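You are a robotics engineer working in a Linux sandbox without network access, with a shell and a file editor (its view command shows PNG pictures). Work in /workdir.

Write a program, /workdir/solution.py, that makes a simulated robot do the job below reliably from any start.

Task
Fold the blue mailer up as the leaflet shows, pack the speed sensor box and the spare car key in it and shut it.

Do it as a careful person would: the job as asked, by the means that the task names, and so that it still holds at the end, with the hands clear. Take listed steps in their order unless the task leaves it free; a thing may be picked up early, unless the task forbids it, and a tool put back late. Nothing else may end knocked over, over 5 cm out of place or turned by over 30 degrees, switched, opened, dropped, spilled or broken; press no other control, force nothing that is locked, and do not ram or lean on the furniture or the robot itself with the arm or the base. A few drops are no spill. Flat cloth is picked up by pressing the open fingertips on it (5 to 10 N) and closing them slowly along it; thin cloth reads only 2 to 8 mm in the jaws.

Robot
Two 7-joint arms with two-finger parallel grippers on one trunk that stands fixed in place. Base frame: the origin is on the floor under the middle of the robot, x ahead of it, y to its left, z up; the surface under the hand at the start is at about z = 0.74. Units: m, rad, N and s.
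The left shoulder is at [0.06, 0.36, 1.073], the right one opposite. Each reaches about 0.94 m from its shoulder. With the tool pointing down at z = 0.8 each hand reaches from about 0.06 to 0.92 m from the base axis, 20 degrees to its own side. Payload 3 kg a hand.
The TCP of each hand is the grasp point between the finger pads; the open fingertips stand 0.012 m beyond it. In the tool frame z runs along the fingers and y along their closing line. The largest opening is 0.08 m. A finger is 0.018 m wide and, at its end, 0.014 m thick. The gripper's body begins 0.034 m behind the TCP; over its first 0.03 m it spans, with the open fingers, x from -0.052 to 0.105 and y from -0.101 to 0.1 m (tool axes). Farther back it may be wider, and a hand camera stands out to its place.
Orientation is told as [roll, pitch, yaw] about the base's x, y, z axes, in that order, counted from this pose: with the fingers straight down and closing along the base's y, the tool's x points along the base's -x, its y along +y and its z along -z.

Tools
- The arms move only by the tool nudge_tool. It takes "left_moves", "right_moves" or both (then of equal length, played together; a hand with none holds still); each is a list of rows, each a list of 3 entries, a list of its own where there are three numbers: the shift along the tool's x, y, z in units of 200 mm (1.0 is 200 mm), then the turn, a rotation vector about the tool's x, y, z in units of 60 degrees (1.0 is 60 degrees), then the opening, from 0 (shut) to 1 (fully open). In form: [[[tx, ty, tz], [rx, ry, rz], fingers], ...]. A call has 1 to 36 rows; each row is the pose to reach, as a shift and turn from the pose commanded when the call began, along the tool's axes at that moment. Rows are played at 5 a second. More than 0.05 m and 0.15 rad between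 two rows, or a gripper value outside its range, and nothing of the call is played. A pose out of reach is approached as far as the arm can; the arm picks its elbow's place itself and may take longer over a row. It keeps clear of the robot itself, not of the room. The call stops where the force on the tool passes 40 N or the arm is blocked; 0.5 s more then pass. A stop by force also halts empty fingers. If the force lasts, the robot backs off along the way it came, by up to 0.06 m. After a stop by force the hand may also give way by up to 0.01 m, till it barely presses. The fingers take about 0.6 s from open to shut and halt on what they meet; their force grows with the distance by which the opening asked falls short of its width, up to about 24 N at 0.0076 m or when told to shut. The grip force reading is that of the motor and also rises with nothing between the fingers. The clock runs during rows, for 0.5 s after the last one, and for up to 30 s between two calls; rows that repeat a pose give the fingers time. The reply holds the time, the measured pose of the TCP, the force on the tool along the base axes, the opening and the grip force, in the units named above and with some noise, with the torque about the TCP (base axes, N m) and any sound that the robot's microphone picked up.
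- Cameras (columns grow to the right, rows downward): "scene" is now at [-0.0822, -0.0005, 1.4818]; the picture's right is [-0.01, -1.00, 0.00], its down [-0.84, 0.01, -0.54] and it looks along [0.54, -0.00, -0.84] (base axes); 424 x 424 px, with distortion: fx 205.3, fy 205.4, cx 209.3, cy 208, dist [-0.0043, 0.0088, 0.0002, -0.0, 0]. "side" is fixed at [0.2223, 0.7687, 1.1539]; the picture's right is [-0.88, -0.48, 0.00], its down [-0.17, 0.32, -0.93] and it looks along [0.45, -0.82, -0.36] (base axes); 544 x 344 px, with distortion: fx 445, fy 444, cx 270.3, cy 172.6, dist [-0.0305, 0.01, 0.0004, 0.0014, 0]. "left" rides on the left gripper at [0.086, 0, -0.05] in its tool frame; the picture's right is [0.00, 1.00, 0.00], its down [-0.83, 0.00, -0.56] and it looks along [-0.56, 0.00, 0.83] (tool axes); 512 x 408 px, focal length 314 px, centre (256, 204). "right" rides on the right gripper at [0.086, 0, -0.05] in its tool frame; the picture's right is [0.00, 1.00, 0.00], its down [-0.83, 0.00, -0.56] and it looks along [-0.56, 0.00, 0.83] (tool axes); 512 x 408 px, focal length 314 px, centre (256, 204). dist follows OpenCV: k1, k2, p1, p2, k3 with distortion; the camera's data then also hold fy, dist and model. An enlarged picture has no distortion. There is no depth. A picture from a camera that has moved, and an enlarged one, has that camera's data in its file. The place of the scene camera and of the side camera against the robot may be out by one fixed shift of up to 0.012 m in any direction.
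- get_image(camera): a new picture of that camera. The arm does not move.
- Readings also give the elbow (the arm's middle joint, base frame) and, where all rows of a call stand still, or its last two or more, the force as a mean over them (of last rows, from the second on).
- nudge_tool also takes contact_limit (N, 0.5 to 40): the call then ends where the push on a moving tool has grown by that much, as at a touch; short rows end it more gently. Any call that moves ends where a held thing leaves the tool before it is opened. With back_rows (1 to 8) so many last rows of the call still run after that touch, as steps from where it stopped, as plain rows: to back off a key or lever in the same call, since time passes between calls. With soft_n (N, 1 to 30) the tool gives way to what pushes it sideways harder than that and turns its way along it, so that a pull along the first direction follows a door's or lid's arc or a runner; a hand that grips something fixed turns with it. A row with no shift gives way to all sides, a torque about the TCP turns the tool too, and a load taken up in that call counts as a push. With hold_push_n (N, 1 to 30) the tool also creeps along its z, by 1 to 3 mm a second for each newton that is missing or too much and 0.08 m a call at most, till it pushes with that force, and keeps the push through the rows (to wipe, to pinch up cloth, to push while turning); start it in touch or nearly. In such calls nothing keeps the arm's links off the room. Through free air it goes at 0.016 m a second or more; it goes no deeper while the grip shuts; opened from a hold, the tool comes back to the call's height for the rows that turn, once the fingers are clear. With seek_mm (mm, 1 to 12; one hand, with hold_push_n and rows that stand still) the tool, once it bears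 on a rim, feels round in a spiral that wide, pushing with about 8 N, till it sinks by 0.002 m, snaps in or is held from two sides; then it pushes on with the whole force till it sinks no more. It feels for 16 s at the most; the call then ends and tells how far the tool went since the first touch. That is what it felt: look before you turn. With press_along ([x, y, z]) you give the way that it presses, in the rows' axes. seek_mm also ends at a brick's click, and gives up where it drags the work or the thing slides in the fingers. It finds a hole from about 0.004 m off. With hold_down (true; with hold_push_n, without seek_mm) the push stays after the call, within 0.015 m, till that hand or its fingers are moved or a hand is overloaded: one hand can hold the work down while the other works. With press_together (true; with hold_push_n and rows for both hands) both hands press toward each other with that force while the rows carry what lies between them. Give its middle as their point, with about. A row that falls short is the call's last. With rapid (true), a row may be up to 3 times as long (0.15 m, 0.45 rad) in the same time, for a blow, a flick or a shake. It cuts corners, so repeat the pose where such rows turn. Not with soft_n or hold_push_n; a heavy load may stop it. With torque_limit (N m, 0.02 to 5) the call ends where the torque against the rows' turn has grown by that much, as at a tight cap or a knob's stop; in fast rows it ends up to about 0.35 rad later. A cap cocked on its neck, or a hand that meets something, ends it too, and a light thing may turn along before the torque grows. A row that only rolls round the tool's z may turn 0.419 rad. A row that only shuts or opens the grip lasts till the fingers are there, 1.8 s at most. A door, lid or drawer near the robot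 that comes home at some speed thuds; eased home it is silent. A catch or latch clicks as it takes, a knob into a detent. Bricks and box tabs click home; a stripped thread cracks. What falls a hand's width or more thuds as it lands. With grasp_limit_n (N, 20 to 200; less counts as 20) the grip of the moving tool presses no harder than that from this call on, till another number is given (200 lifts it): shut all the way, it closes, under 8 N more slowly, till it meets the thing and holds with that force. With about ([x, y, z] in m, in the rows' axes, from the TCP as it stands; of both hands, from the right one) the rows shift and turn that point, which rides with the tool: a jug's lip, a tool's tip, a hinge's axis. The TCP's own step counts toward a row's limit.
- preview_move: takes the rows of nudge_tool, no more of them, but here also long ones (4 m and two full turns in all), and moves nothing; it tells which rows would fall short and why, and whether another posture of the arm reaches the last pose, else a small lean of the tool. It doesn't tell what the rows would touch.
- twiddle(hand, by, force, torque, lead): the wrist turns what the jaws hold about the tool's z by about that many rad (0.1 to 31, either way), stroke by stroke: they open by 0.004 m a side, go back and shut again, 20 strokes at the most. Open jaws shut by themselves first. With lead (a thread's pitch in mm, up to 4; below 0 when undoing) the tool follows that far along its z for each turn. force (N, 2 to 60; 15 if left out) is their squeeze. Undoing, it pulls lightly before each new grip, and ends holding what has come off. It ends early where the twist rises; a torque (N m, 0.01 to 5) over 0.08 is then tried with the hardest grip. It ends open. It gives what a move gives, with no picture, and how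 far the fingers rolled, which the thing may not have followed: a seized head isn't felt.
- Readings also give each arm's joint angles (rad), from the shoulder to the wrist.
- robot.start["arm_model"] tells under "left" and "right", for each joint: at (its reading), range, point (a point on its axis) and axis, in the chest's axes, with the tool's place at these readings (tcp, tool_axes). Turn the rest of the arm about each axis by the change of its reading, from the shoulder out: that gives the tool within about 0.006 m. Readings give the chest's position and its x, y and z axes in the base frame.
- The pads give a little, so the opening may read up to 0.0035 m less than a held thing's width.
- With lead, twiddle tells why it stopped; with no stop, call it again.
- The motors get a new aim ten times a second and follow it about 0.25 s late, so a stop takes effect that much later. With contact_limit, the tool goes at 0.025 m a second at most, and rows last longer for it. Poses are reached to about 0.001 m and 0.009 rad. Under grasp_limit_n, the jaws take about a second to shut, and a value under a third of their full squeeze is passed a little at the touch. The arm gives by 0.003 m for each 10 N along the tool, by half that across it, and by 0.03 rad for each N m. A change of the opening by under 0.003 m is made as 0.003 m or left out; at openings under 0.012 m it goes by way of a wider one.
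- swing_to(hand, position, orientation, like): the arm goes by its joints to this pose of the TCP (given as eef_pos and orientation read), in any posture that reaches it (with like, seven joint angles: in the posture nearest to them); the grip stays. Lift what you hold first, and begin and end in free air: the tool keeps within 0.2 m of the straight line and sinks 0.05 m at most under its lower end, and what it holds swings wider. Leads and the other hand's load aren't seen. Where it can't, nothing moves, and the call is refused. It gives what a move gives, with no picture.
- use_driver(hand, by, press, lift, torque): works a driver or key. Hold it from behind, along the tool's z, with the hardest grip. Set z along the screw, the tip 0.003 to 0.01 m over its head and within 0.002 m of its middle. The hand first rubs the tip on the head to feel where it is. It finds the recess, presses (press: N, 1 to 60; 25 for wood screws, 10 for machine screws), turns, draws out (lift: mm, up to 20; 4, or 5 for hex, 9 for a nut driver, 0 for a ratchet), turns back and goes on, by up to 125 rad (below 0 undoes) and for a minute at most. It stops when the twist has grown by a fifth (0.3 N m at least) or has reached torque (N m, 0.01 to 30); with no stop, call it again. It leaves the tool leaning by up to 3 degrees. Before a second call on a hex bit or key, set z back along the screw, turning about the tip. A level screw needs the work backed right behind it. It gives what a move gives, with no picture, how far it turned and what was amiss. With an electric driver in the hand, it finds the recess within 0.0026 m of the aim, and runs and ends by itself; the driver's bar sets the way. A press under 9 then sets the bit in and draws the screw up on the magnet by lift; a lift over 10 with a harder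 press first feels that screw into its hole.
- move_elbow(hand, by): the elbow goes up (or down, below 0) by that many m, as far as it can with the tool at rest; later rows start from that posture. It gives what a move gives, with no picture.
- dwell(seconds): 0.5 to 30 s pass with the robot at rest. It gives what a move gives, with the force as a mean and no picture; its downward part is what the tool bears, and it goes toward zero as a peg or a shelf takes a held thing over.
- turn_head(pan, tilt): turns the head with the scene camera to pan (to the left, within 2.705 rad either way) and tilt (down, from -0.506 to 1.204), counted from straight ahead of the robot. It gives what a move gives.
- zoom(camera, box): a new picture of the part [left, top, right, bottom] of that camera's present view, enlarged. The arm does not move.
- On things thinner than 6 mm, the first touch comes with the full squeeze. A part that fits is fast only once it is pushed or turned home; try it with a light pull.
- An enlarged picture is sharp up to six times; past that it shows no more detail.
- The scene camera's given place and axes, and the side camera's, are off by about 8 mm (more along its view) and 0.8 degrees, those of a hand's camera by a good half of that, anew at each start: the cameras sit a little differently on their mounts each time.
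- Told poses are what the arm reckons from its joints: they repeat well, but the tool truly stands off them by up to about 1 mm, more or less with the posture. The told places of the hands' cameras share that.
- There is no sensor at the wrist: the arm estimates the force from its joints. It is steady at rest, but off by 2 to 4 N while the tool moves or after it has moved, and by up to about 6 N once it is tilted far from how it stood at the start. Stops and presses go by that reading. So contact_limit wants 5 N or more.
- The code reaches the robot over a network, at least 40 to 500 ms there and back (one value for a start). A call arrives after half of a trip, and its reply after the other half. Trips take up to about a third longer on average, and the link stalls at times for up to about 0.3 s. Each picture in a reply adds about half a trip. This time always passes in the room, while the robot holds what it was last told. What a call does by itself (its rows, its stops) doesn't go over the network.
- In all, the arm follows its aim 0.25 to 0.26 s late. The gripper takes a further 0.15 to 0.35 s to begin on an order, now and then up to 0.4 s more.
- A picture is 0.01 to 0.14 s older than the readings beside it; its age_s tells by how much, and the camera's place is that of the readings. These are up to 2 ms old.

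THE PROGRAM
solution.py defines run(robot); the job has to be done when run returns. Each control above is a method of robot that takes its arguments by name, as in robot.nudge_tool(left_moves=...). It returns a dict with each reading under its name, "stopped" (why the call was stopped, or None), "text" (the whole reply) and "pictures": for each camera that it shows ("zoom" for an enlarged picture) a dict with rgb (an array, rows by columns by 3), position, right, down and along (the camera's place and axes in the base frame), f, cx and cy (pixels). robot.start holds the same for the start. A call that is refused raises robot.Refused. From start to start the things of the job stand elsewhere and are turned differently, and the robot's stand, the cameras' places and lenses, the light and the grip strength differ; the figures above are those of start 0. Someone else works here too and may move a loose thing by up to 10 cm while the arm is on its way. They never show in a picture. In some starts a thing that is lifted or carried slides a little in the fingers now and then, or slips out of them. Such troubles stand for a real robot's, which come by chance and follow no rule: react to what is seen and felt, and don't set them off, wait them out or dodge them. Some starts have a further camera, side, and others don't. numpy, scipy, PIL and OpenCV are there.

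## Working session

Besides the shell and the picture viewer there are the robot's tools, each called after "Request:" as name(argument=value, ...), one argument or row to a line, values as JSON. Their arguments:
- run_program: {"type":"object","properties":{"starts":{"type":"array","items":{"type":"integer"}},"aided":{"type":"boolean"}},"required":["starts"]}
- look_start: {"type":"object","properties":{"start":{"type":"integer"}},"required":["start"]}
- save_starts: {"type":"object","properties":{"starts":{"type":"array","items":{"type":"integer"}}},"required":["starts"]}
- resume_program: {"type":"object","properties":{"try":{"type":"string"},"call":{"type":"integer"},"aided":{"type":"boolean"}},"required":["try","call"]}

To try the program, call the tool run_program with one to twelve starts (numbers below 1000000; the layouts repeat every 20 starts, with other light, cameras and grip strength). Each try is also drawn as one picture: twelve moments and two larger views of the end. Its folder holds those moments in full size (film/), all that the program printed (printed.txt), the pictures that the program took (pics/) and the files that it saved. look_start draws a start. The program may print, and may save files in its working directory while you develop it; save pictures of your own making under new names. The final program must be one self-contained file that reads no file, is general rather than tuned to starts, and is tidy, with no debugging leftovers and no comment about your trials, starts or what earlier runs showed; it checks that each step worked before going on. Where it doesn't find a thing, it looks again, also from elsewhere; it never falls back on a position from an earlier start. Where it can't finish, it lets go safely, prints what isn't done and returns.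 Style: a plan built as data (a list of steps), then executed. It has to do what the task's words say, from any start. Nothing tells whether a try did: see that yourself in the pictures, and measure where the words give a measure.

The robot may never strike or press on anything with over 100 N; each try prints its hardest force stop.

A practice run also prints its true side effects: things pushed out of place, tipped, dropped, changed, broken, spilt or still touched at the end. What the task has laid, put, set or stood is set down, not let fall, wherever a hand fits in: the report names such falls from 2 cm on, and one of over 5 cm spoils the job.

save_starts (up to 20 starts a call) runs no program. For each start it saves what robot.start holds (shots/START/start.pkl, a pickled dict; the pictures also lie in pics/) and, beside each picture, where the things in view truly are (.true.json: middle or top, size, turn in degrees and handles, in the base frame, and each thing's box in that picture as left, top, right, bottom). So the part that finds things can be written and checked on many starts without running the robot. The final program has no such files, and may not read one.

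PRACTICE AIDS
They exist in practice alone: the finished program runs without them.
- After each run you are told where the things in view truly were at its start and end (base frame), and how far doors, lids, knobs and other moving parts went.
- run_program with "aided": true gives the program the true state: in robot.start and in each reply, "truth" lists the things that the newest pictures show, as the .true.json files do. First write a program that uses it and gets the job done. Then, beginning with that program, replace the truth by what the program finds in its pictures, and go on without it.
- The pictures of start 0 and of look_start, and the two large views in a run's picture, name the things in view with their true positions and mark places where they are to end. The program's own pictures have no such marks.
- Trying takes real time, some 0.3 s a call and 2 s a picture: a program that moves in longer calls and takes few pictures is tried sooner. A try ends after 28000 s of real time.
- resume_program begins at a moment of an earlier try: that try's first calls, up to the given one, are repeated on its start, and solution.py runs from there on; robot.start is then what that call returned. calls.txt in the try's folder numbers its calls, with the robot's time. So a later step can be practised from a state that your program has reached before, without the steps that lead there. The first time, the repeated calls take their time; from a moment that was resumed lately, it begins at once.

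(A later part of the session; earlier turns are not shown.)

```bash
cd /workdir && sed -n 340,670p src/steps.py; cat dev/harness.py; cat dev/mk.py
```

```text
        tip = pose(-103, -40, 10, lean=(-10, 0))
        hold = touching(vec(-10, 0, CARD), Z, lean=(-25, 0), gap=80)
        self.both(1, [fork(238, 130, 90), fork(238, 100, 47)], [shifted(tip, z=30)])
        self.confirm()
        self.help(1, 60, tip, 15, shifted(tip, z=-7 - 0.31 * overhang))
        self.work(1, 80, fork(238, 52, 47), fork(238, 52, 50))
        self.help(1, 15, tip, 220, shifted(tip, z=50), shifted(hold, z=55))
        self.lean_on(1, hold, 18)
        self.work(1, 120, *map(under, span(22, 105, 8)), 160, *map(under, span(105, 38, 10)), 220, shifted(under(38), y=100))
        self.lift_off(-1, 50)
        self.rest(*HAND)

    def fold_front(self):
        """The front wall is taken from below and bent well past upright, so that it springs back to near there."""
        def under(angle, r=48):
            return pose(-HALF_DEPTH - r * cos(angle) - 3 * sin(angle), 55, 1.5 + r * sin(angle) - 3 * cos(angle),
                        lean=(-35, 0), gap=80, point=(-8, -47, -1))

        self.place_blank(slack=1.8)
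        hold = touching(vec(5, -40, CARD), Z, lean=(12, 0), gap=70)
        self.both(1, [pose(0, 220, 140, gap=80), pose(-70, 170, 100, lean=(-15, 0), gap=80)], [shifted(hold, z=40)])
        self.confirm()
        self.lean_on(1, hold, 26)
        self.work(1, shifted(under(-12), x=-35, z=50), 100, shifted(under(-12), x=-30), under(-12),
                  50, *map(under, span(-12, 139, 8)))
        self.rig.wait(5)
        self.work(1, 90, *map(under, span(139, 60, 10)), 220, shifted(under(60), x=-15, z=40), pose(-70, 180, 130, gap=80))
        self.lift_off(-1, 110)
        self.rest(*HAND)

    def fold_back(self):
        def over(angle, r=200):
            return behind({"back": angle}, "back", HALF_DEPTH + r, 40, lean=(np.interp(angle, (95, 135), (0, 32)), 0))

        hold = touching(vec(0, -175, CARD), Z, lean=(0, -15), yaw=90, gap=70)
        self.help(1, shifted(hold, z=100))
        self.confirm()
        self.lean_on(1, hold, 25)
        angle = self.folds["back"]
        start = shifted(over(angle - 12), x=22)
        self.work(1, pose(start[0] - 60, 200, 260), pose(start[0], 55, 250), start,
                  120, *map(over, span(angle, 140, 8)), over(137, 50), 20, *[over(a, 50) for a in span(145, 160, 5)])
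        self.rig.wait(5)
        self.work(1, 40, over(130, 50), 160, over(130), *map(over, span(130, 70, 8)),
                  220, shifted(over(70), z=55), pose(60, 200, 260))
        self.lift_off(-1, 100)
        self.rest(*HAND)

    def fold_ears(self, side):
        def front(angle):
            lean, yaw, u, v = blend((20, 0, 75.5, 118.7), (35, -20, 85.5, 114.7), (angle - 60) / 60)
            return behind({"front": 88, "left front ear": angle}, "left front ear", -u, v, lean=(0, lean), yaw=yaw)

        def back(angle):
            *lean, yaw, u = blend((15, 39, 65, 87.5), (18, 75, 104, 89.5), (angle - 20) / 90)
            wall = np.interp(angle, (-35, -5, 90, 150), (max(self.folds["back"], 66), 91, 88, 75))
            return behind({"back": wall, "left back ear": angle}, "left back ear", u,
                          np.interp(angle, (90, 140), (118.7, 106.7)), lean=lean, yaw=yaw, gap=80, finger=-1)

        self.hold_front(side)
        self.work(side, shifted(front(-20), y=40, z=70), shifted(front(-20), z=45), front(-20), 60, *map(front, span(-20, 160, 10)))
        self.rig.wait(5)
        self.work(side, 100, *map(front, span(160, 60, 15)), 220, shifted(front(60), y=40, z=40),
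                  shifted(back(-35), y=50, z=20), 120, back(-35), 60, *map(back, span(-35, 160, 10)))
        self.rig.wait(5)
        self.work(side, 100, *map(back, span(160, 60, 15)), 220, shifted(back(60), y=60, z=40))
        self.rest(side)

    def stand_back(self, side):
        """Pushes the back wall upright again, so that its ears stay under the side walls' tops."""
        def over(angle):
            return behind({"back": angle}, "back", HALF_DEPTH + 200, 40)

        self.hold_front(side)
        start = min(self.folds["back"] - 8, 70)
        self.work(side, pose(130, 200, 270), shifted(over(start), z=65), over(start), 80, *map(over, span(start, 91, 8)),
                  40, over(84), 220, shifted(over(84), x=10, z=50), pose(60, 200, 260))
        self.rest(side)

    def fold_side(self, side):
        self.hold_front(side)
        if self.folds.get(HAND[side] + " outer", 0) < 25:
            self.raise_side(side)
        self.roll_side(side)
        self.lock_side(side)
        self.rest(side)

    def raise_side(self, side):
        """The helper tips the mailer a little, so that a finger gets under the side wall and lifts it."""
        def under(angle):
            return behind({"left outer": angle}, "left inner", -20, 200, lean=(0, 50), gap=80, finger=1)

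        low = pose(-20, 200, 25, lean=(0, 50), gap=80, point=(0, 40, 0))
        level = on_front_wall(self.upright(), 0)
        self.work(side, pose(20, 260, 130, lean=(0, 40), gap=80))
        self.both(side, [shifted(low, y=45, z=50), shifted(low, y=40)], [40, level, swung(level, X, 8, (0, -130, 0))])
        self.work(side, 100, low)
        self.help(side, 40, shifted(level, z=1), 7.5, shifted(level, z=-3))
        self.work(side, 100, *map(under, span(16, 90, 8)), 150, *map(under, span(90, 40, 12)), shifted(under(40), y=100))

    def roll_side(self, side):
        """Rolls the side wall up, over the ears and down inside."""
        def chain(t):
            return {"left outer": min(t, 91), "left top": np.clip(t - 91, 0, 90), "left inner": np.clip(t - 181, 0, 89)}

        def roll(t):
            lean = np.interp(t, (181, 250), (22, 0))
            hand = dict(lean=(0, lean), finger=-1)
            shut = behind(chain(max(t, 181)), "left inner", -4, 196, **hand)
            return behind(chain(t), "left inner", -4, 196, gap=(92 - shut[1]) / cos(lean), **hand)

        self.work(side, shifted(roll(35), y=45), 100, roll(35), 60, *map(roll, span(35, 95, 10)))
        self.help(side, 20, shifted(on_front_wall(90, 0), z=-3))
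        self.folds["front"] = 90
        self.work(side, 60, *map(roll, span(95, 250, 10)))

    def lock_side(self, side):
        """Pinches the double wall lightly and presses its top down till the tab clicks into the floor."""
        def pinch(gap, z=23):
            return pose(-4, 90.5 - gap / 2, z, gap=gap)

        self.work(side, 30, pinch(20))
        clicks = self.rig.clicks
        for gap in (10, 10.4, 9.6, 10, 10.8, 9.2, 10):
            self.work(side, 30, pinch(16), pinch(16), *[pinch(gap)] * 4, 6, pinch(gap, 14), 15, pinch(gap))
            if self.rig.clicks > clicks:
                break
        self.work(side, 30, pose(-4, 85, 23, gap=30), 120, pose(-4, 85, 90, gap=30), 220, pose(-20, 220, 170, gap=30))
        if self.rig.clicks == clicks:
            raise Trouble("the tab did not click into its slot")
        held = {f"{HAND[side]} {part}": 90 for part in ("outer", "top", "inner", "front ear", "back ear")}
        self.folds.update(held, front=90, back=89)
        self.locked.update(held, ["front"])

    # -- packing

    def fetch(self, item, grip_at, width):
        """Picks an item up for packing and gives the hand; gives None if it lies in the box already."""
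        self.let_go()
        site = self.find(item)
        if self.packed(item, site) is not None:
            return None
        if abs(site[1] - self.site[1]) < 240:
            side = 1 if site[1] > self.site[1] else -1
            self.draw_to(side, 165, site[1] - side * 240)
            self.let_go()
            self.put_aside(item)
            self.draw_to(side, 165, 0)
            self.let_go()
            site = self.find(item)
        return self.pick(item, site, grip_at, width)

    def pack_sensor(self):
        """The hand can't reach the floor, so the sensor box goes in slanted, one corner first."""
        def by_its_end(site, side):
            yaw = wrap(site[2], 180)
            return pose(*spot(vec(*site[:2], yaw), (-38, 0)), 8, yaw=yaw, gap=65)

        if side := self.fetch(SENSOR, by_its_end, 40):
            level = pose(0, 38, -2, yaw=-90)
            slant = turn(Z, -26.5) @ turn(X, 31) @ turn(Y, -37)
            down = pose_of(vec(-2, -8, 46.5) + slant @ level[:3], slant @ axes(level), -120, 0)
            self.work(side, 150, pose(-70, 300, 18, yaw=-90), carrying=True)
            self.confirm()
            self.work(side, 150, pose(-70, 210, 90, yaw=-90), pose(-67, 70, 92, yaw=-90), shifted(down, x=-25, z=72),
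                      80, shifted(down, x=-3, z=55), shifted(down, z=20), 20, shifted(down, z=5), 7.5, down, carrying=True)
            self.load = None
            self.work(side, shifted(down, gap=48), shifted(down, gap=48), 25, shifted(down, back=20, gap=48),
                      150, shifted(down, back=90, gap=48), 220, pose(-20, 230, 190, yaw=-60, gap=48))
        self.sensor_corners()

    def sensor_corners(self):
        view = self.look_inside(1)
        self.look()
        corners = self.packed(SENSOR, find_item(view, SENSOR, self.edge))
        if corners is None:
            raise Trouble(f"the {SENSOR.name} is not in the mailer")
        return corners

    def settle_sensor(self, side):
        """Tilts the box, so that the sensor box slides to the back wall and leaves room for the key."""
        level = on_front_wall(90, 0)
        self.hold_front(side)
        tilts = [swung(level, Y, angle, (53, 0, 0)) for angle in span(3, 46, 8)]
        self.help(side, 60, *tilts, *tilts[-1:] * 4, *tilts[::-1], 10, level, carrying=True)
        self.let_go()
        if self.sensor_corners()[:, 0].min() < -6:
            raise Trouble(f"the {SENSOR.name} leaves no room")

    def pack_key(self):
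        def by_its_ends(site, side):
            return pose(*site[:2], 4, yaw=wrap(site[2] + 90, 180), gap=80)

        down = pose(-23, 0, 19.5)
        if side := self.fetch(KEY, by_its_ends, 68):
            self.work(side, 150, pose(-30, 270, 14), carrying=True)
            self.confirm()
            self.work(side, 150, pose(-30, 200, 80), pose(-25, 0, 80), 80, shifted(down, z=15), 15, down, carrying=True)
            self.load = None
            self.work(side, shifted(down, gap=80), shifted(down, gap=80), 100, shifted(down, x=-5, z=80, gap=80),
                      220, pose(-30, 230, 150, gap=80))
        view = self.look_inside(-1)
        drawing = draw_block(view, vec(*spot(self.site, down[:2]), self.site[2] + 90), KEY.size)
        if (drawing * view.foreign).sum() < 0.6 * drawing.sum() and self.packed(KEY, find_item(view, KEY, self.edge)) is None:
            raise Trouble(f"the {KEY.name} is not in the mailer")

    # -- shutting

    def fold_wing(self, side, hold):
        def stroke(angle):
            *lean, u = blend((23, 51, 172), (-43, 25, 176), (angle - 30) / 130)
            return behind({"back": 90, "left wing": angle}, "left wing", u, 117, lean=lean)

        hold(self, side)
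        self.work(side, pose(40, 240, 150, lean=(15, 40)), shifted(stroke(-20), x=8, y=60), shifted(stroke(-20), x=8),
                  60, *map(stroke, span(-10, 168, 10)))
        self.rig.wait(5)
        self.work(side, 100, *map(stroke, span(168, 70, 12)), 220, shifted(stroke(70), y=70))
        self.rest(side)

    def fold_flap(self, side):
        def stroke(angle):
            return behind({"back": 90, "lid": 5, "flap": angle}, "flap", 254, 30, lean=(20, 20))

        self.hold_side(side)
        self.work(side, shifted(stroke(-25), x=10, y=150, z=10), shifted(stroke(-25), x=10), 60, *map(stroke, span(-15, 105, 10)))
        self.rig.wait(5)
        self.work(side, 100, *map(stroke, span(105, 40, 12)), 220, shifted(stroke(40), z=30), shifted(stroke(40), y=120, z=30))
        self.rest(side)

    def shut(self, side):
        """One finger folds the flap under while the other swings the lid down; the helper backs the box."""
        def astride(lid, flap):
            folds = {"back": 90, "lid": lid, "flap": flap}
            hand = dict(lean=(np.interp(lid, (0, 50), (24, -7)), 0), yaw=-90)
            reach = np.interp(lid, (50, 75), (246, 225))
            near, far = behind(folds, "flap", reach, -15, finger=-1, **hand), behind(folds, "lid", 200, -15, finger=1, **hand)
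            normal = panel_frames(folds)["lid"][0][:, 2]
            gap = (far - near)[:3] @ normal / (axes(near)[:, 1] @ normal) + np.interp(flap, (50, 100), (24, 0))
            return behind(folds, "flap", reach, -15, finger=-1, gap=gap, **hand)

        self.let_go()
        lid, flap = self.folds["lid"] + 5, self.folds["flap"] - 15
        stop = touching(vec(52, -70, 42), X, lean=(22, -36), yaw=90)
        over = pose(-38, -15, 68.5, yaw=-90, gap=64)
        tuck = [] if lid > 75 else [
            astride(lid, flap), 30, *(astride(lid, angle) for angle in span(flap, 115, 9)),
            40, *(astride(angle, 115) for angle in span(lid, 62, 5)), 30, astride(68, 112), astride(74, 107),
            pose(-27, -15, 68.5, lean=(-2, 0), yaw=-90, gap=42)]
        self.both(side, [pose(20, 160, 260, yaw=-90, gap=40), shifted((tuck or [over])[0], z=45)],
                  [pose(40, -220, 120, lean=(10, -30), yaw=90), shifted(stop, x=20, y=-70, z=10)])
        self.confirm()
        self.help(side, shifted(stop, x=15), 40, stop)
        self.work(side, 80, *tuck, over, 7.5, shifted(over, z=-14))
        self.rig.wait(6)
        self.work(side, 40, shifted(over, z=15), 220, shifted(over, z=90), pose(0, 220, 200, yaw=-45, gap=70))
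        self.help(side, 60, shifted(stop, x=15), 220, shifted(stop, x=20, y=-70, z=10), pose(0, -240, 200, yaw=45))
        self.rest(*HAND)
        self.check_lid(side)

    def check_lid(self, side):
        """Only a low view from the side shows whether the lid is all the way down."""
        self.look(("lid", "flap"))
        if self.folds["lid"] > 70:
            self.work(side, pose(0, 240, 70, lean=(0, 40), yaw=-90, gap=80))
            view = self.hand_view(side)
            self.rest(side)
            self.folds = fit_mailer(view, self.site, {**self.folds, "lid": 90, "flap": 90}, {"lid": span(70, 90, 2)})[1]
        if self.folds["lid"] < 86:
            raise Trouble(f"the lid stands at {self.folds['lid']:.0f} degrees")


# A step: what it does, how, with which arguments, and the range in which it has to leave each fold.
Step = namedtuple("Step", "aim action arguments folds", defaults=((), {}))
PLAN = [
    Step("find the blank", Job.survey),
    Step("lay the speed sensor box aside", Job.put_aside, (SENSOR,)),
    Step("lay the spare car key aside", Job.put_aside, (KEY,)),
    Step("slide the blank to the table's edge", Job.place_blank),
    Step("raise the back wall", Job.raise_back, (), {"back": (30, 100)}),
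    Step("fold up the front wall", Job.fold_front, (), {"front": (65, 100)}),
    Step("fold up the back wall", Job.fold_back, (), {"back": (78, 105), "left back ear": (-30, 15), "right back ear": (-30, 15)}),
    Step("draw the mailer onto the table", Job.draw_to, (1, 165, 0), {"front": (80, 95)}),
    Step("fold in the left ears", Job.fold_ears, (1,), {"back": (55, 100), "left front ear": (78, 115), "left back ear": (78, 115)}),
    Step("fold in the right ears", Job.fold_ears, (-1,), {"back": (55, 100), "right front ear": (78, 115), "right back ear": (78, 115)}),
    Step("stand the back wall upright", Job.stand_back, (-1,), {"back": (85, 96)}),
    Step("fold over and lock the right wall", Job.fold_side, (-1,), {"right outer": (82, 98)}),
    Step("fold over and lock the left wall", Job.fold_side, (1,), {"left outer": (82, 98)}),
    Step("pack the speed sensor box", Job.pack_sensor),
    Step("settle it at the back wall", Job.settle_sensor, (1,)),
    Step("pack the spare car key", Job.pack_key),
    Step("fold in the lid's left wing", Job.fold_wing, (1, Job.hold_front), {"lid": (-10, 15), "left wing": (85, 115)}),
    Step("fold in the lid's right wing", Job.fold_wing, (-1, Job.hold_side), {"right wing": (85, 115)}),
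    Step("fold the tuck flap", Job.fold_flap, (-1,), {"flap": (40, 80)}),
    Step("shut the lid and tuck the flap in", Job.shut, (-1,)),
]
ATTEMPTS = 4


def carry_out(job, step):
    """Tries a step till it has worked, a few times at most; tells whether it has."""
    troubles = Trouble, job.robot.Refused
    for attempt in range(ATTEMPTS):
        try:
            if attempt and job.edge and not job.amiss(step.folds) and step.folds:
                return True
            step.action(job, *step.arguments)
            if step.folds and (faults := job.amiss(step.folds)):
                raise Trouble(", ".join(faults))
            return True
        except troubles as trouble:
            print(f"Trouble at '{step.aim}': {trouble}")
        for _ in range(3):
            with suppress(*troubles):
                job.withdraw()
                break
    return False


def run(robot):
    job = Job(robot)
    for index, step in enumerate(PLAN):
        if not carry_out(job, step):
            print("Not done:", "; ".join(rest.aim for rest in PLAN[index:]))
            return
    print("The mailer is folded, packed and shut.")


# ---------------- dev harness
import pickle,time,traceback
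np.set_printoptions(precision=1,suppress=True,linewidth=200)
RESUME=None
NCALL=0
TRUTH={}; LOG=[]; MARKS={}
class Spy:
    def __init__(s,r): s.r=r; s.Refused=r.Refused; s.start=r.start; s.clock=r.start.get('clock',0); s.n=NCALL; s.note(r.start)
    def note(s,r):
        s.clock=r.get('clock',s.clock); t=r.get('truth')
        if t:
            for x in (t['things'] if isinstance(t,dict) else t): TRUTH[x['name'].replace('blue mailer ','')]=x
    def __getattr__(s,n):
        def f(**k):
            r=getattr(s.r,n)(**k); s.n+=1; s.note(r)
            for l in (r.get('text') or '').splitlines():
                if 'heard' in l or 'out of reach' in l: print('   [%d] %s'%(s.n,l.strip()[:150]))
            if r.get('stopped'): print('   [%d] stopped: %s'%(s.n,r['stopped'][:150]))
            return r
        return f
NAMES={'front':'front wall','back':'back wall','lid':'lid','flap':'tuck flap'}; SHORT={k:k for k in NAMES}
for _s,_n in(('L','left'),('R','right')):
    for _k,_p,_v in(('fear','front ear','front ear'),('bear','back ear','back ear'),('wing','wing','lid wing'),('outer','outer','outer wall'),('top','top','wall top'),('inner','inner','inner wall')): NAMES[_n+' '+_p]=_n+' '+_v; SHORT[_n+' '+_p]=_k+_s
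def true_angles(): return {k:TRUTH[v]['now'] for k,v in NAMES.items() if v in TRUTH}
def true_site():
    m=TRUTH['blue mailer']; return vec(1e3*m['centre'][0],1e3*m['centre'][1],wrap(m['yaw']+90))
def dsite(a,b,per=360): return np.r_[a[:2]-b[:2],wrap(a[2]-b[2],per)]
def tell(job,tag,side=None):
    r=job.rig; s='%s t%.0f n%d '%(tag,job.robot.clock,job.robot.n)
    if TRUTH:
        m=TRUTH['blue mailer']; s+=' '.join('%s %.0f'%(SHORT[k],v) for k,v in true_angles().items() if abs(v)>=2 and k not in job.locked)+' | %.0f %.0f %.0f'%tuple(true_site())+(' tilt%s'%m['tilt'] if m['tilt'] else '')
    else: s+=' '.join('%s %.0f'%(SHORT[k],v) for k,v in job.folds.items() if k not in job.locked)+' | %s'%job.site
    s+=' | j1 %.1f %.1f'%tuple(r.reading[n+'_joint angles'][0] for n in HAND.values())
    for h in ([side] if side else []): s+=' | lag %s F %s gap %.1f'%(r.lag(h),np.round(r.force(h)),r.gap(h))
    print(s)
def items(job,tag):
    m=true_site(); s=tag
    for n in('speed sensor box','spare car key'):
        t=TRUTH[n]; c=turn(Z,-m[2])@(1e3*vec(*t['centre'])-vec(m[0],m[1],740)); s+=' | %s %s yaw %.0f tilt %s'%(n[:5],np.round(c),wrap(t['yaw']-m[2]-90,180),t['tilt'])
    print(s)
def snap(job,name,cam='side',at=(0,0,50),rad=170):
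    c=job.robot.get_image(camera=cam)['pictures'][cam]
    P=(placed(job.site,pose(*at))[:3]+TABLE)/1e3; d=P-c['position']; z=d@c['along']; u=vec(c['cx']+c['f']*(d@c['right'])/z,c['cy']+c['f']*(d@c['down'])/z)
    H,W=c['rgb'].shape[:2]; r=min(rad/1e3*c['f']/z,H/2); rx=r*W/H; x0=np.clip(u[0]-rx,0,W-2*rx); y0=np.clip(u[1]-r,0,H-2*r)
    p=job.robot.zoom(camera=cam,box=[int(b) for b in(x0,y0,x0+2*rx,y0+2*r)])['pictures']['zoom']
    cv2.imwrite(name+'.png',p['rgb'][:,:,::-1])
NOW=[None,'']
_init=View.__init__
def _vinit(s,picture,error=np.zeros(6),limbs=(),rows=None):
    limbs=list(limbs); s.args=dict(picture={k:v for k,v in picture.items() if k!='rgb'},png=cv2.imencode('.png',picture['rgb'])[1],error=error,limbs=limbs,rows=rows,truth=dict(TRUTH),step=NOW[1],n=NOW[0].robot.n); _init(s,picture,error,limbs,rows)
View.__init__=_vinit
_fit=fit_mailer
def fit_mailer(view,site,folds,loose):
    out=_fit(view,site,folds,loose); LOG.append(('fit',view.args,site.copy(),dict(folds),loose,out))
    s='   fit mis %.3f'%mismatch(view,draw_mailer(view,*out))
    if TRUTH: a=true_angles(); s+=' err %s '%dsite(out[0],true_site())+' '.join('%s %.0f'%(SHORT[k],out[1][k]-a[k]) for k in loose if k in a)
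    print(s); return out
_find=find_item
def find_item(view,item,edge):
    out=_find(view,item,edge); LOG.append(('item',view.args,tuple(item),edge,out)); t=TRUTH.get(item.name)
    print('   item',item.name[:5],out if out is None or not t else 'err %s'%dsite(out,vec(1e3*t['centre'][0],1e3*t['centre'][1],t['yaw']),180)); return out
_cal=calibrate
def calibrate(views,sites):
    LOG.append(('cal',{k:[v.args for v in w] for k,w in views.items()},sites)); t=time.process_time(); out=_cal(views,sites)
    print('   cal %.1fs'%(time.process_time()-t),dsite(out[0],true_site()) if TRUTH else out[0],*out[1].values()); return out
def mark(job,name):
    MARKS[name]=(job.robot.n,pickle.dumps(dict(aim=job.rig.aim,truth=TRUTH,reading={k:v for k,v in job.rig.reading.items() if k not in('pictures','truth','text','arm_model')},**{k:v for k,v in job.__dict__.items() if k not in('rig','robot','scene')})))
    pickle.dump(MARKS,open('state.pkl','wb'))
def steps(job,first,last=99):
    for i,step in list(enumerate(PLAN))[first:last]:
        mark(job,str(i)); NOW[1]=i
        try: ok=carry_out(job,step)
        finally: tell(job,'== %d %s'%(i,step.action.__name__))
        if not ok: raise Trouble('gave up')
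        if i==0: print('   edge %.0f'%job.edge)
        if TRUTH and 'pack' in step.aim or 'settle' in step.aim and TRUTH: job.robot.get_image(camera='scene'); items(job,'   ')
def run(robot):
    robot=Spy(robot); job=Job(robot); NOW[0]=job
    if RESUME:
        st=pickle.loads(RESUME); job.rig.aim=st.pop('aim'); t=st.pop('truth'); TRUTH.update({**t,**TRUTH}); job.rig.reading={**st.pop('reading'),**{k:v for k,v in robot.start.items() if k!='pictures'}}; job.__dict__.update(st)
        job.scene=View(robot.get_image(camera='scene')['pictures']['scene'],job.errors['scene'])
    try: test(job)
    except Exception as e:
        print('HALT',repr(e)[:200])
        if not isinstance(e,(Trouble,robot.Refused)): traceback.print_exc()
        else: print('   at',[(f.name,f.lineno) for f in traceback.extract_tb(e.__traceback__)][-4:])
        robot.get_image(camera='scene')
        for h in HAND: tell(job,'halt',h)
        if job.site is not None:
            snap(job,'halt_scene','scene',rad=230)
            try: snap(job,'halt_side',rad=230)
            except robot.Refused: pass
    mark(job,'end'); pickle.dump(LOG,open('log.pkl','wb')); print('marks',' '.join('%s:%d'%(k,v[0]) for k,v in MARKS.items()))
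def traced(job,cam='side',at=(60,0,30),rad=230,every=1,hands=(1,-1)):
    """snapshot + truth after every play"""
    play=job.rig.play; k=[0]
    def p(paths,**o):
        r=play(paths,**o); k[0]+=1
        if k[0]%every==0: snap(job,'t%02d'%k[0],cam,at,rad)
        else: job.robot.get_image(camera='scene')
        tell(job,'  t%02d'%k[0],list(paths)[0]); return r
    job.rig.play=p
def chopped(job,rows=6,cam=None,at=(20,0,110),rad=130,when=lambda paths,o:True):
    """truth (and a snapshot) every few rows"""
    play=job.rig.play; k=[0]
    def p(paths,**o):
        n=max(map(len,paths.values()))
        if not when(paths,o): return play(paths,**o)
        for i in range(0,n,rows):
            r=play({s:v[i:i+rows] for s,v in paths.items() if v[i:i+rows]},**o); k[0]+=1
            if cam: snap(job,'t%02d'%k[0],cam,at,rad)
            else: job.robot.get_image(camera='scene')
            tell(job,'  t%02d'%k[0],list(paths)[0])
        return r
    job.rig.play=p
_withdraw=Job.withdraw; NT=[0]
def _w(job):
    NT[0]+=1
    if NT[0]<=6 and job.scene is not None:
        job.robot.get_image(camera='scene')
        for h in HAND: tell(job,'   trouble',h)
        if job.site is not None:
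            snap(job,'w%d_scene'%NT[0],'scene',rad=260)
            try: snap(job,'w%d_side'%NT[0],rad=230)
            except job.robot.Refused: pass
    _withdraw(job)
Job.withdraw=_w
_mis=mismatch
def _confirm(job):
    v=job.mailer_view(); m=mismatch(v,draw_mailer(v,job.site,job.folds)); LOG.append(('confirm',v.args,job.site.copy(),dict(job.folds),m))
    if m>0.006: print('   confirm %.3f'%m)
    if m>0.02: raise Trouble("the mailer has moved")
Job.confirm=_confirm
"""mk.py 'python body of test(job)' | file.py  [run mark]: builds solution.py = src parts + harness + experiment"""
import sys,pickle,glob,os
s=''.join(open('/workdir/src/%s.py'%n).read() for n in('core','model','vision','steps'))+open('/workdir/dev/harness.py').read()
if len(sys.argv)>2:
    d=glob.glob('/workdir/runs/%s'%(sys.argv[2] if '_' in sys.argv[2] else '%03d_*'%int(sys.argv[2])))[0]
    n,blob=pickle.load(open(d+'/state.pkl','rb'))[sys.argv[3]]; print('resume',os.path.basename(d),'call',n)
    s=s.replace('RESUME=None','RESUME=%r'%blob).replace('NCALL=0','NCALL=%d'%n)
s+=open(sys.argv[1]).read() if os.path.exists(sys.argv[1]) else 'def test(job):\n    '+sys.argv[1]+'\n'
compile(s,'solution.py','exec'); open('/workdir/solution.py','w').write(s)
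```

```bash
cd /workdir && python3 dev/mk.py 'steps(job,13,20)' 063_start2 13
```

```text
resume 063_start2 call 227
```

Request:
resume_program(
  try="063_start2",
  call=227,
  aided=true,
)

```text
start 2: the program ran to its end; ended at 786 s after 108 calls; force stops 0; side effects: speed sensor box was let fall 3 cm into its place; picture: runs/067_start2/film.png
truly, at the start (base frame, m): blue mailer middle [0.603, -0.074, 0.741], turned 109.0 degrees; speed sensor box middle [0.507, 0.34, 0.75], turned 98.0 degrees; blue mailer inside top [0.599, -0.075, 0.743], turned 109.0 degrees; spare car key middle [0.63, -0.375, 0.748], turned -103.0 degrees; blue mailer left back ear middle [0.562, -0.201, 0.741], turned to 0.0 degrees (shut 90.0, open 0.0); blue mailer left inner wall middle [0.663, -0.25, 0.741], turned to -0.0 degrees (shut 90.0, open 0.0); blue mailer left wall top middle [0.652, -0.219, 0.741], turned to -0.0 degrees (shut 90.0, open 0.0); blue mailer left lid wing middle [0.481, -0.22, 0.741], turned to 0.0 degrees (shut 90.0, open 0.0); blue mailer right inner wall middle [0.543, 0.102, 0.741], turned to -0.0 degrees (shut 90.0, open 0.0); blue mailer left outer wall middle [0.641, -0.186, 0.741], turned to -0.0 degrees (shut 90.0, open 0.0); blue mailer right wall top middle [0.554, 0.071, 0.741], turned to -0.0 degrees (shut 90.0, open 0.0); blue mailer right outer wall middle [0.565, 0.039, 0.741], turned to -0.0 degrees (shut 90.0, open 0.0); blue mailer right back ear middle [0.492, 0.002, 0.741], turned to 0.0 degrees (shut 90.0, open 0.0); blue mailer back wall middle [0.525, -0.1, 0.741], turned to -0.0 degrees (shut 90.0, open 0.0); blue mailer lid middle [0.449, -0.126, 0.741], turned to -0.0 degrees (shut 90.0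, open 0.0); blue mailer left front ear middle [0.714, -0.15, 0.741], turned to -0.0 degrees (shut 90.0, open 0.0)
truly, at the end (base frame, m): blue mailer middle [0.585, -0.001, 0.741], turned -89.0 degrees; speed sensor box middle [0.613, -0.011, 0.753], turned 91.0 degrees; blue mailer inside top [0.589, -0.001, 0.743], turned -89.0 degrees; spare car key middle [0.56, -0.002, 0.751], turned -89.0 degrees; blue mailer right wall top middle [0.586, -0.086, 0.803], turned to 80.7 degrees (shut 90.0, open 0.0); blue mailer left wall top middle [0.584, 0.084, 0.803], turned to 82.7 degrees (shut 90.0, open 0.0); blue mailer right front ear middle [0.557, -0.086, 0.771], turned to 89.5 degrees (shut 90.0, open 0.0); blue mailer right outer wall middle [0.586, -0.089, 0.772], turned to 89.6 degrees (shut 90.0, open 0.0); blue mailer left outer wall middle [0.583, 0.088, 0.772], turned to 89.6 degrees (shut 90.0, open 0.0); blue mailer right inner wall middle [0.586, -0.082, 0.774], turned to 98.5 degrees (shut 90.0, open 0.0); blue mailer left inner wall middle [0.584, 0.081, 0.774], turned to 96.6 degrees (shut 90.0, open 0.0); blue mailer right lid wing middle [0.587, -0.076, 0.778], turned to 94.0 degrees (shut 90.0, open 0.0); blue mailer left lid wing middle [0.585, 0.075, 0.778], turned to 93.4 degrees (shut 90.0, open 0.0); blue mailer right back ear middle [0.614, -0.085, 0.77], turned to 89.5 degrees (shut 90.0, open 0.0); blue mailer lid middle [0.585, -0.001, 0.8], turned to 91.5 degrees (shut 90.0, open 0.0); blue mailer front wall middle [0.533, -0.002, 0.772], turned to 89.3 degrees (shut 90.0, open 0.0)
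truly, parts that move: blue mailer left back ear turns from 90 (shut) to 0 (open) degrees: 0 at the start, 0 to 89.5 on the way, 89.5 at the end; blue mailer left inner wall turns from 90 (shut) to 0 (open) degrees: -0 at the start, -0 to 98.1 on the way, 96.6 at the end; blue mailer left wall top turns from 90 (shut) to 0 (open) degrees: -0 at the start, -0 to 83 on the way, 82.7 at the end; blue mailer left lid wing turns from 90 (shut) to 0 (open) degrees: 0 at the start, -1.1 to 161.1 on the way, 93.4 at the end; blue mailer right inner wall turns from 90 (shut) to 0 (open) degrees: -0 at the start, -0 to 98.5 on the way, 98.5 at the end; blue mailer left outer wall turns from 90 (shut) to 0 (open) degrees: -0 at the start, -0 to 89.8 on the way, 89.6 at the end; blue mailer right wall top turns from 90 (shut) to 0 (open) degrees: -0 at the start, -0 to 80.7 on the way, 80.7 at the end; blue mailer right outer wall turns from 90 (shut) to 0 (open) degrees: -0 at the start, -0 to 89.6 on the way, 89.6 at the end
   fit mis 0.000 err [ 1.1 -0.6 -0.3] 
   item speed err [3.9 1.8 0.5]
   item speed err [0.1 0.  0. ]
   fit mis 0.001 err [ 2.3 -0.6 -0.2] 
   item speed err [-0.7 -7.3  0.7]
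== 13 pack_sensor t584 n250  | 584 -2 0 | j1 -0.0 -0.0
    | speed [10. -1. 13.] yaw -25 tilt 0 | spare [ -79. -439.    8.] yaw 0 tilt 0
   fit mis 0.000 err [ 1.2 -0.6  0. ] 
   fit mis 0.000 err [ 1.3 -0.7  0.1] 
   item speed err [ 0.3 -8.6  0.3]
== 14 settle_sensor t616 n267  | 586 -1 0 | j1 -0.0 -0.1
    | speed [ 30. -10.  13.] yaw 0 tilt 0 | spare [ -81. -440.    8.] yaw 0 tilt 0
   item spare err [ 1.7 -1.5  2.5]
   item spare err [ 1.6 -0.1 -0.3]
== 15 pack_key t648 n285  | 586 -1 0 | j1 -0.0 -0.0
    | speed [ 30. -10.  13.] yaw 0 tilt 0 | spare [-23.  -1.  11.] yaw 0 tilt 0
   fit mis 0.000 err [ 1.  -1.5 -0.2] lid 0 wingL 0
== 16 fold_wing t678 n296 wingL 94 | 588 0 0 | j1 0.0 0.1
   fit mis 0.000 err [ 1.3 -0.3  0.2] lid 0 wingL 1
   fit mis 0.000 err [ 1.6 -0.8 -0.7] lid 0 wingL 1 wingR 0
== 17 fold_wing t711 n309 wingL 94 wingR 94 | 587 -1 1 | j1 -0.1 0.0
   fit mis 0.000 err [ 1.3 -1.   0.2] lid 2 wingL 1 wingR 1 flap -1
== 18 fold_flap t731 n315 flap 62 wingL 93 wingR 94 | 587 -1 0 | j1 -0.1 0.0
   fit mis 0.001 err [ 1.2 -1.2  0.4] lid 2 wingL 0 wingR 1 flap -1
   fit mis 0.000 err [ 0.3 -0.8 -0.3] lid 24 wingL 0 wingR 1 flap -28
   fit mis 0.000 err [-0.9 -1.1  0.3] lid -2
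== 19 shut t786 n335 lid 92 flap 88 wingL 93 wingR 94 | 585 -1 1 | j1 0.1 0.0
marks 13:228 14:251 15:268 16:286 17:296 18:309 19:315 end:335
```

```bash
cd /workdir && cp -r src keep/src_067 && python3 - <<'E'
s=open('dev/harness.py').read()
s=s.replace("class Spy:","""import builtins
QUIET=[False]; DETAIL=open('detail.txt','w')
def print(*a):
    line=' '.join(map(str,a)); DETAIL.write(line+'\\n'); DETAIL.flush()
    if not QUIET[0] or line.startswith(('Trouble','HALT','marks','   at','Not done','The mailer')): builtins.print(line)
class Spy:""",1)
open('dev/harness.py','w').write(s)
E
python3 dev/mk.py 'QUIET[0]=True; steps(job,0,20)'
```

```text
(no output)
```

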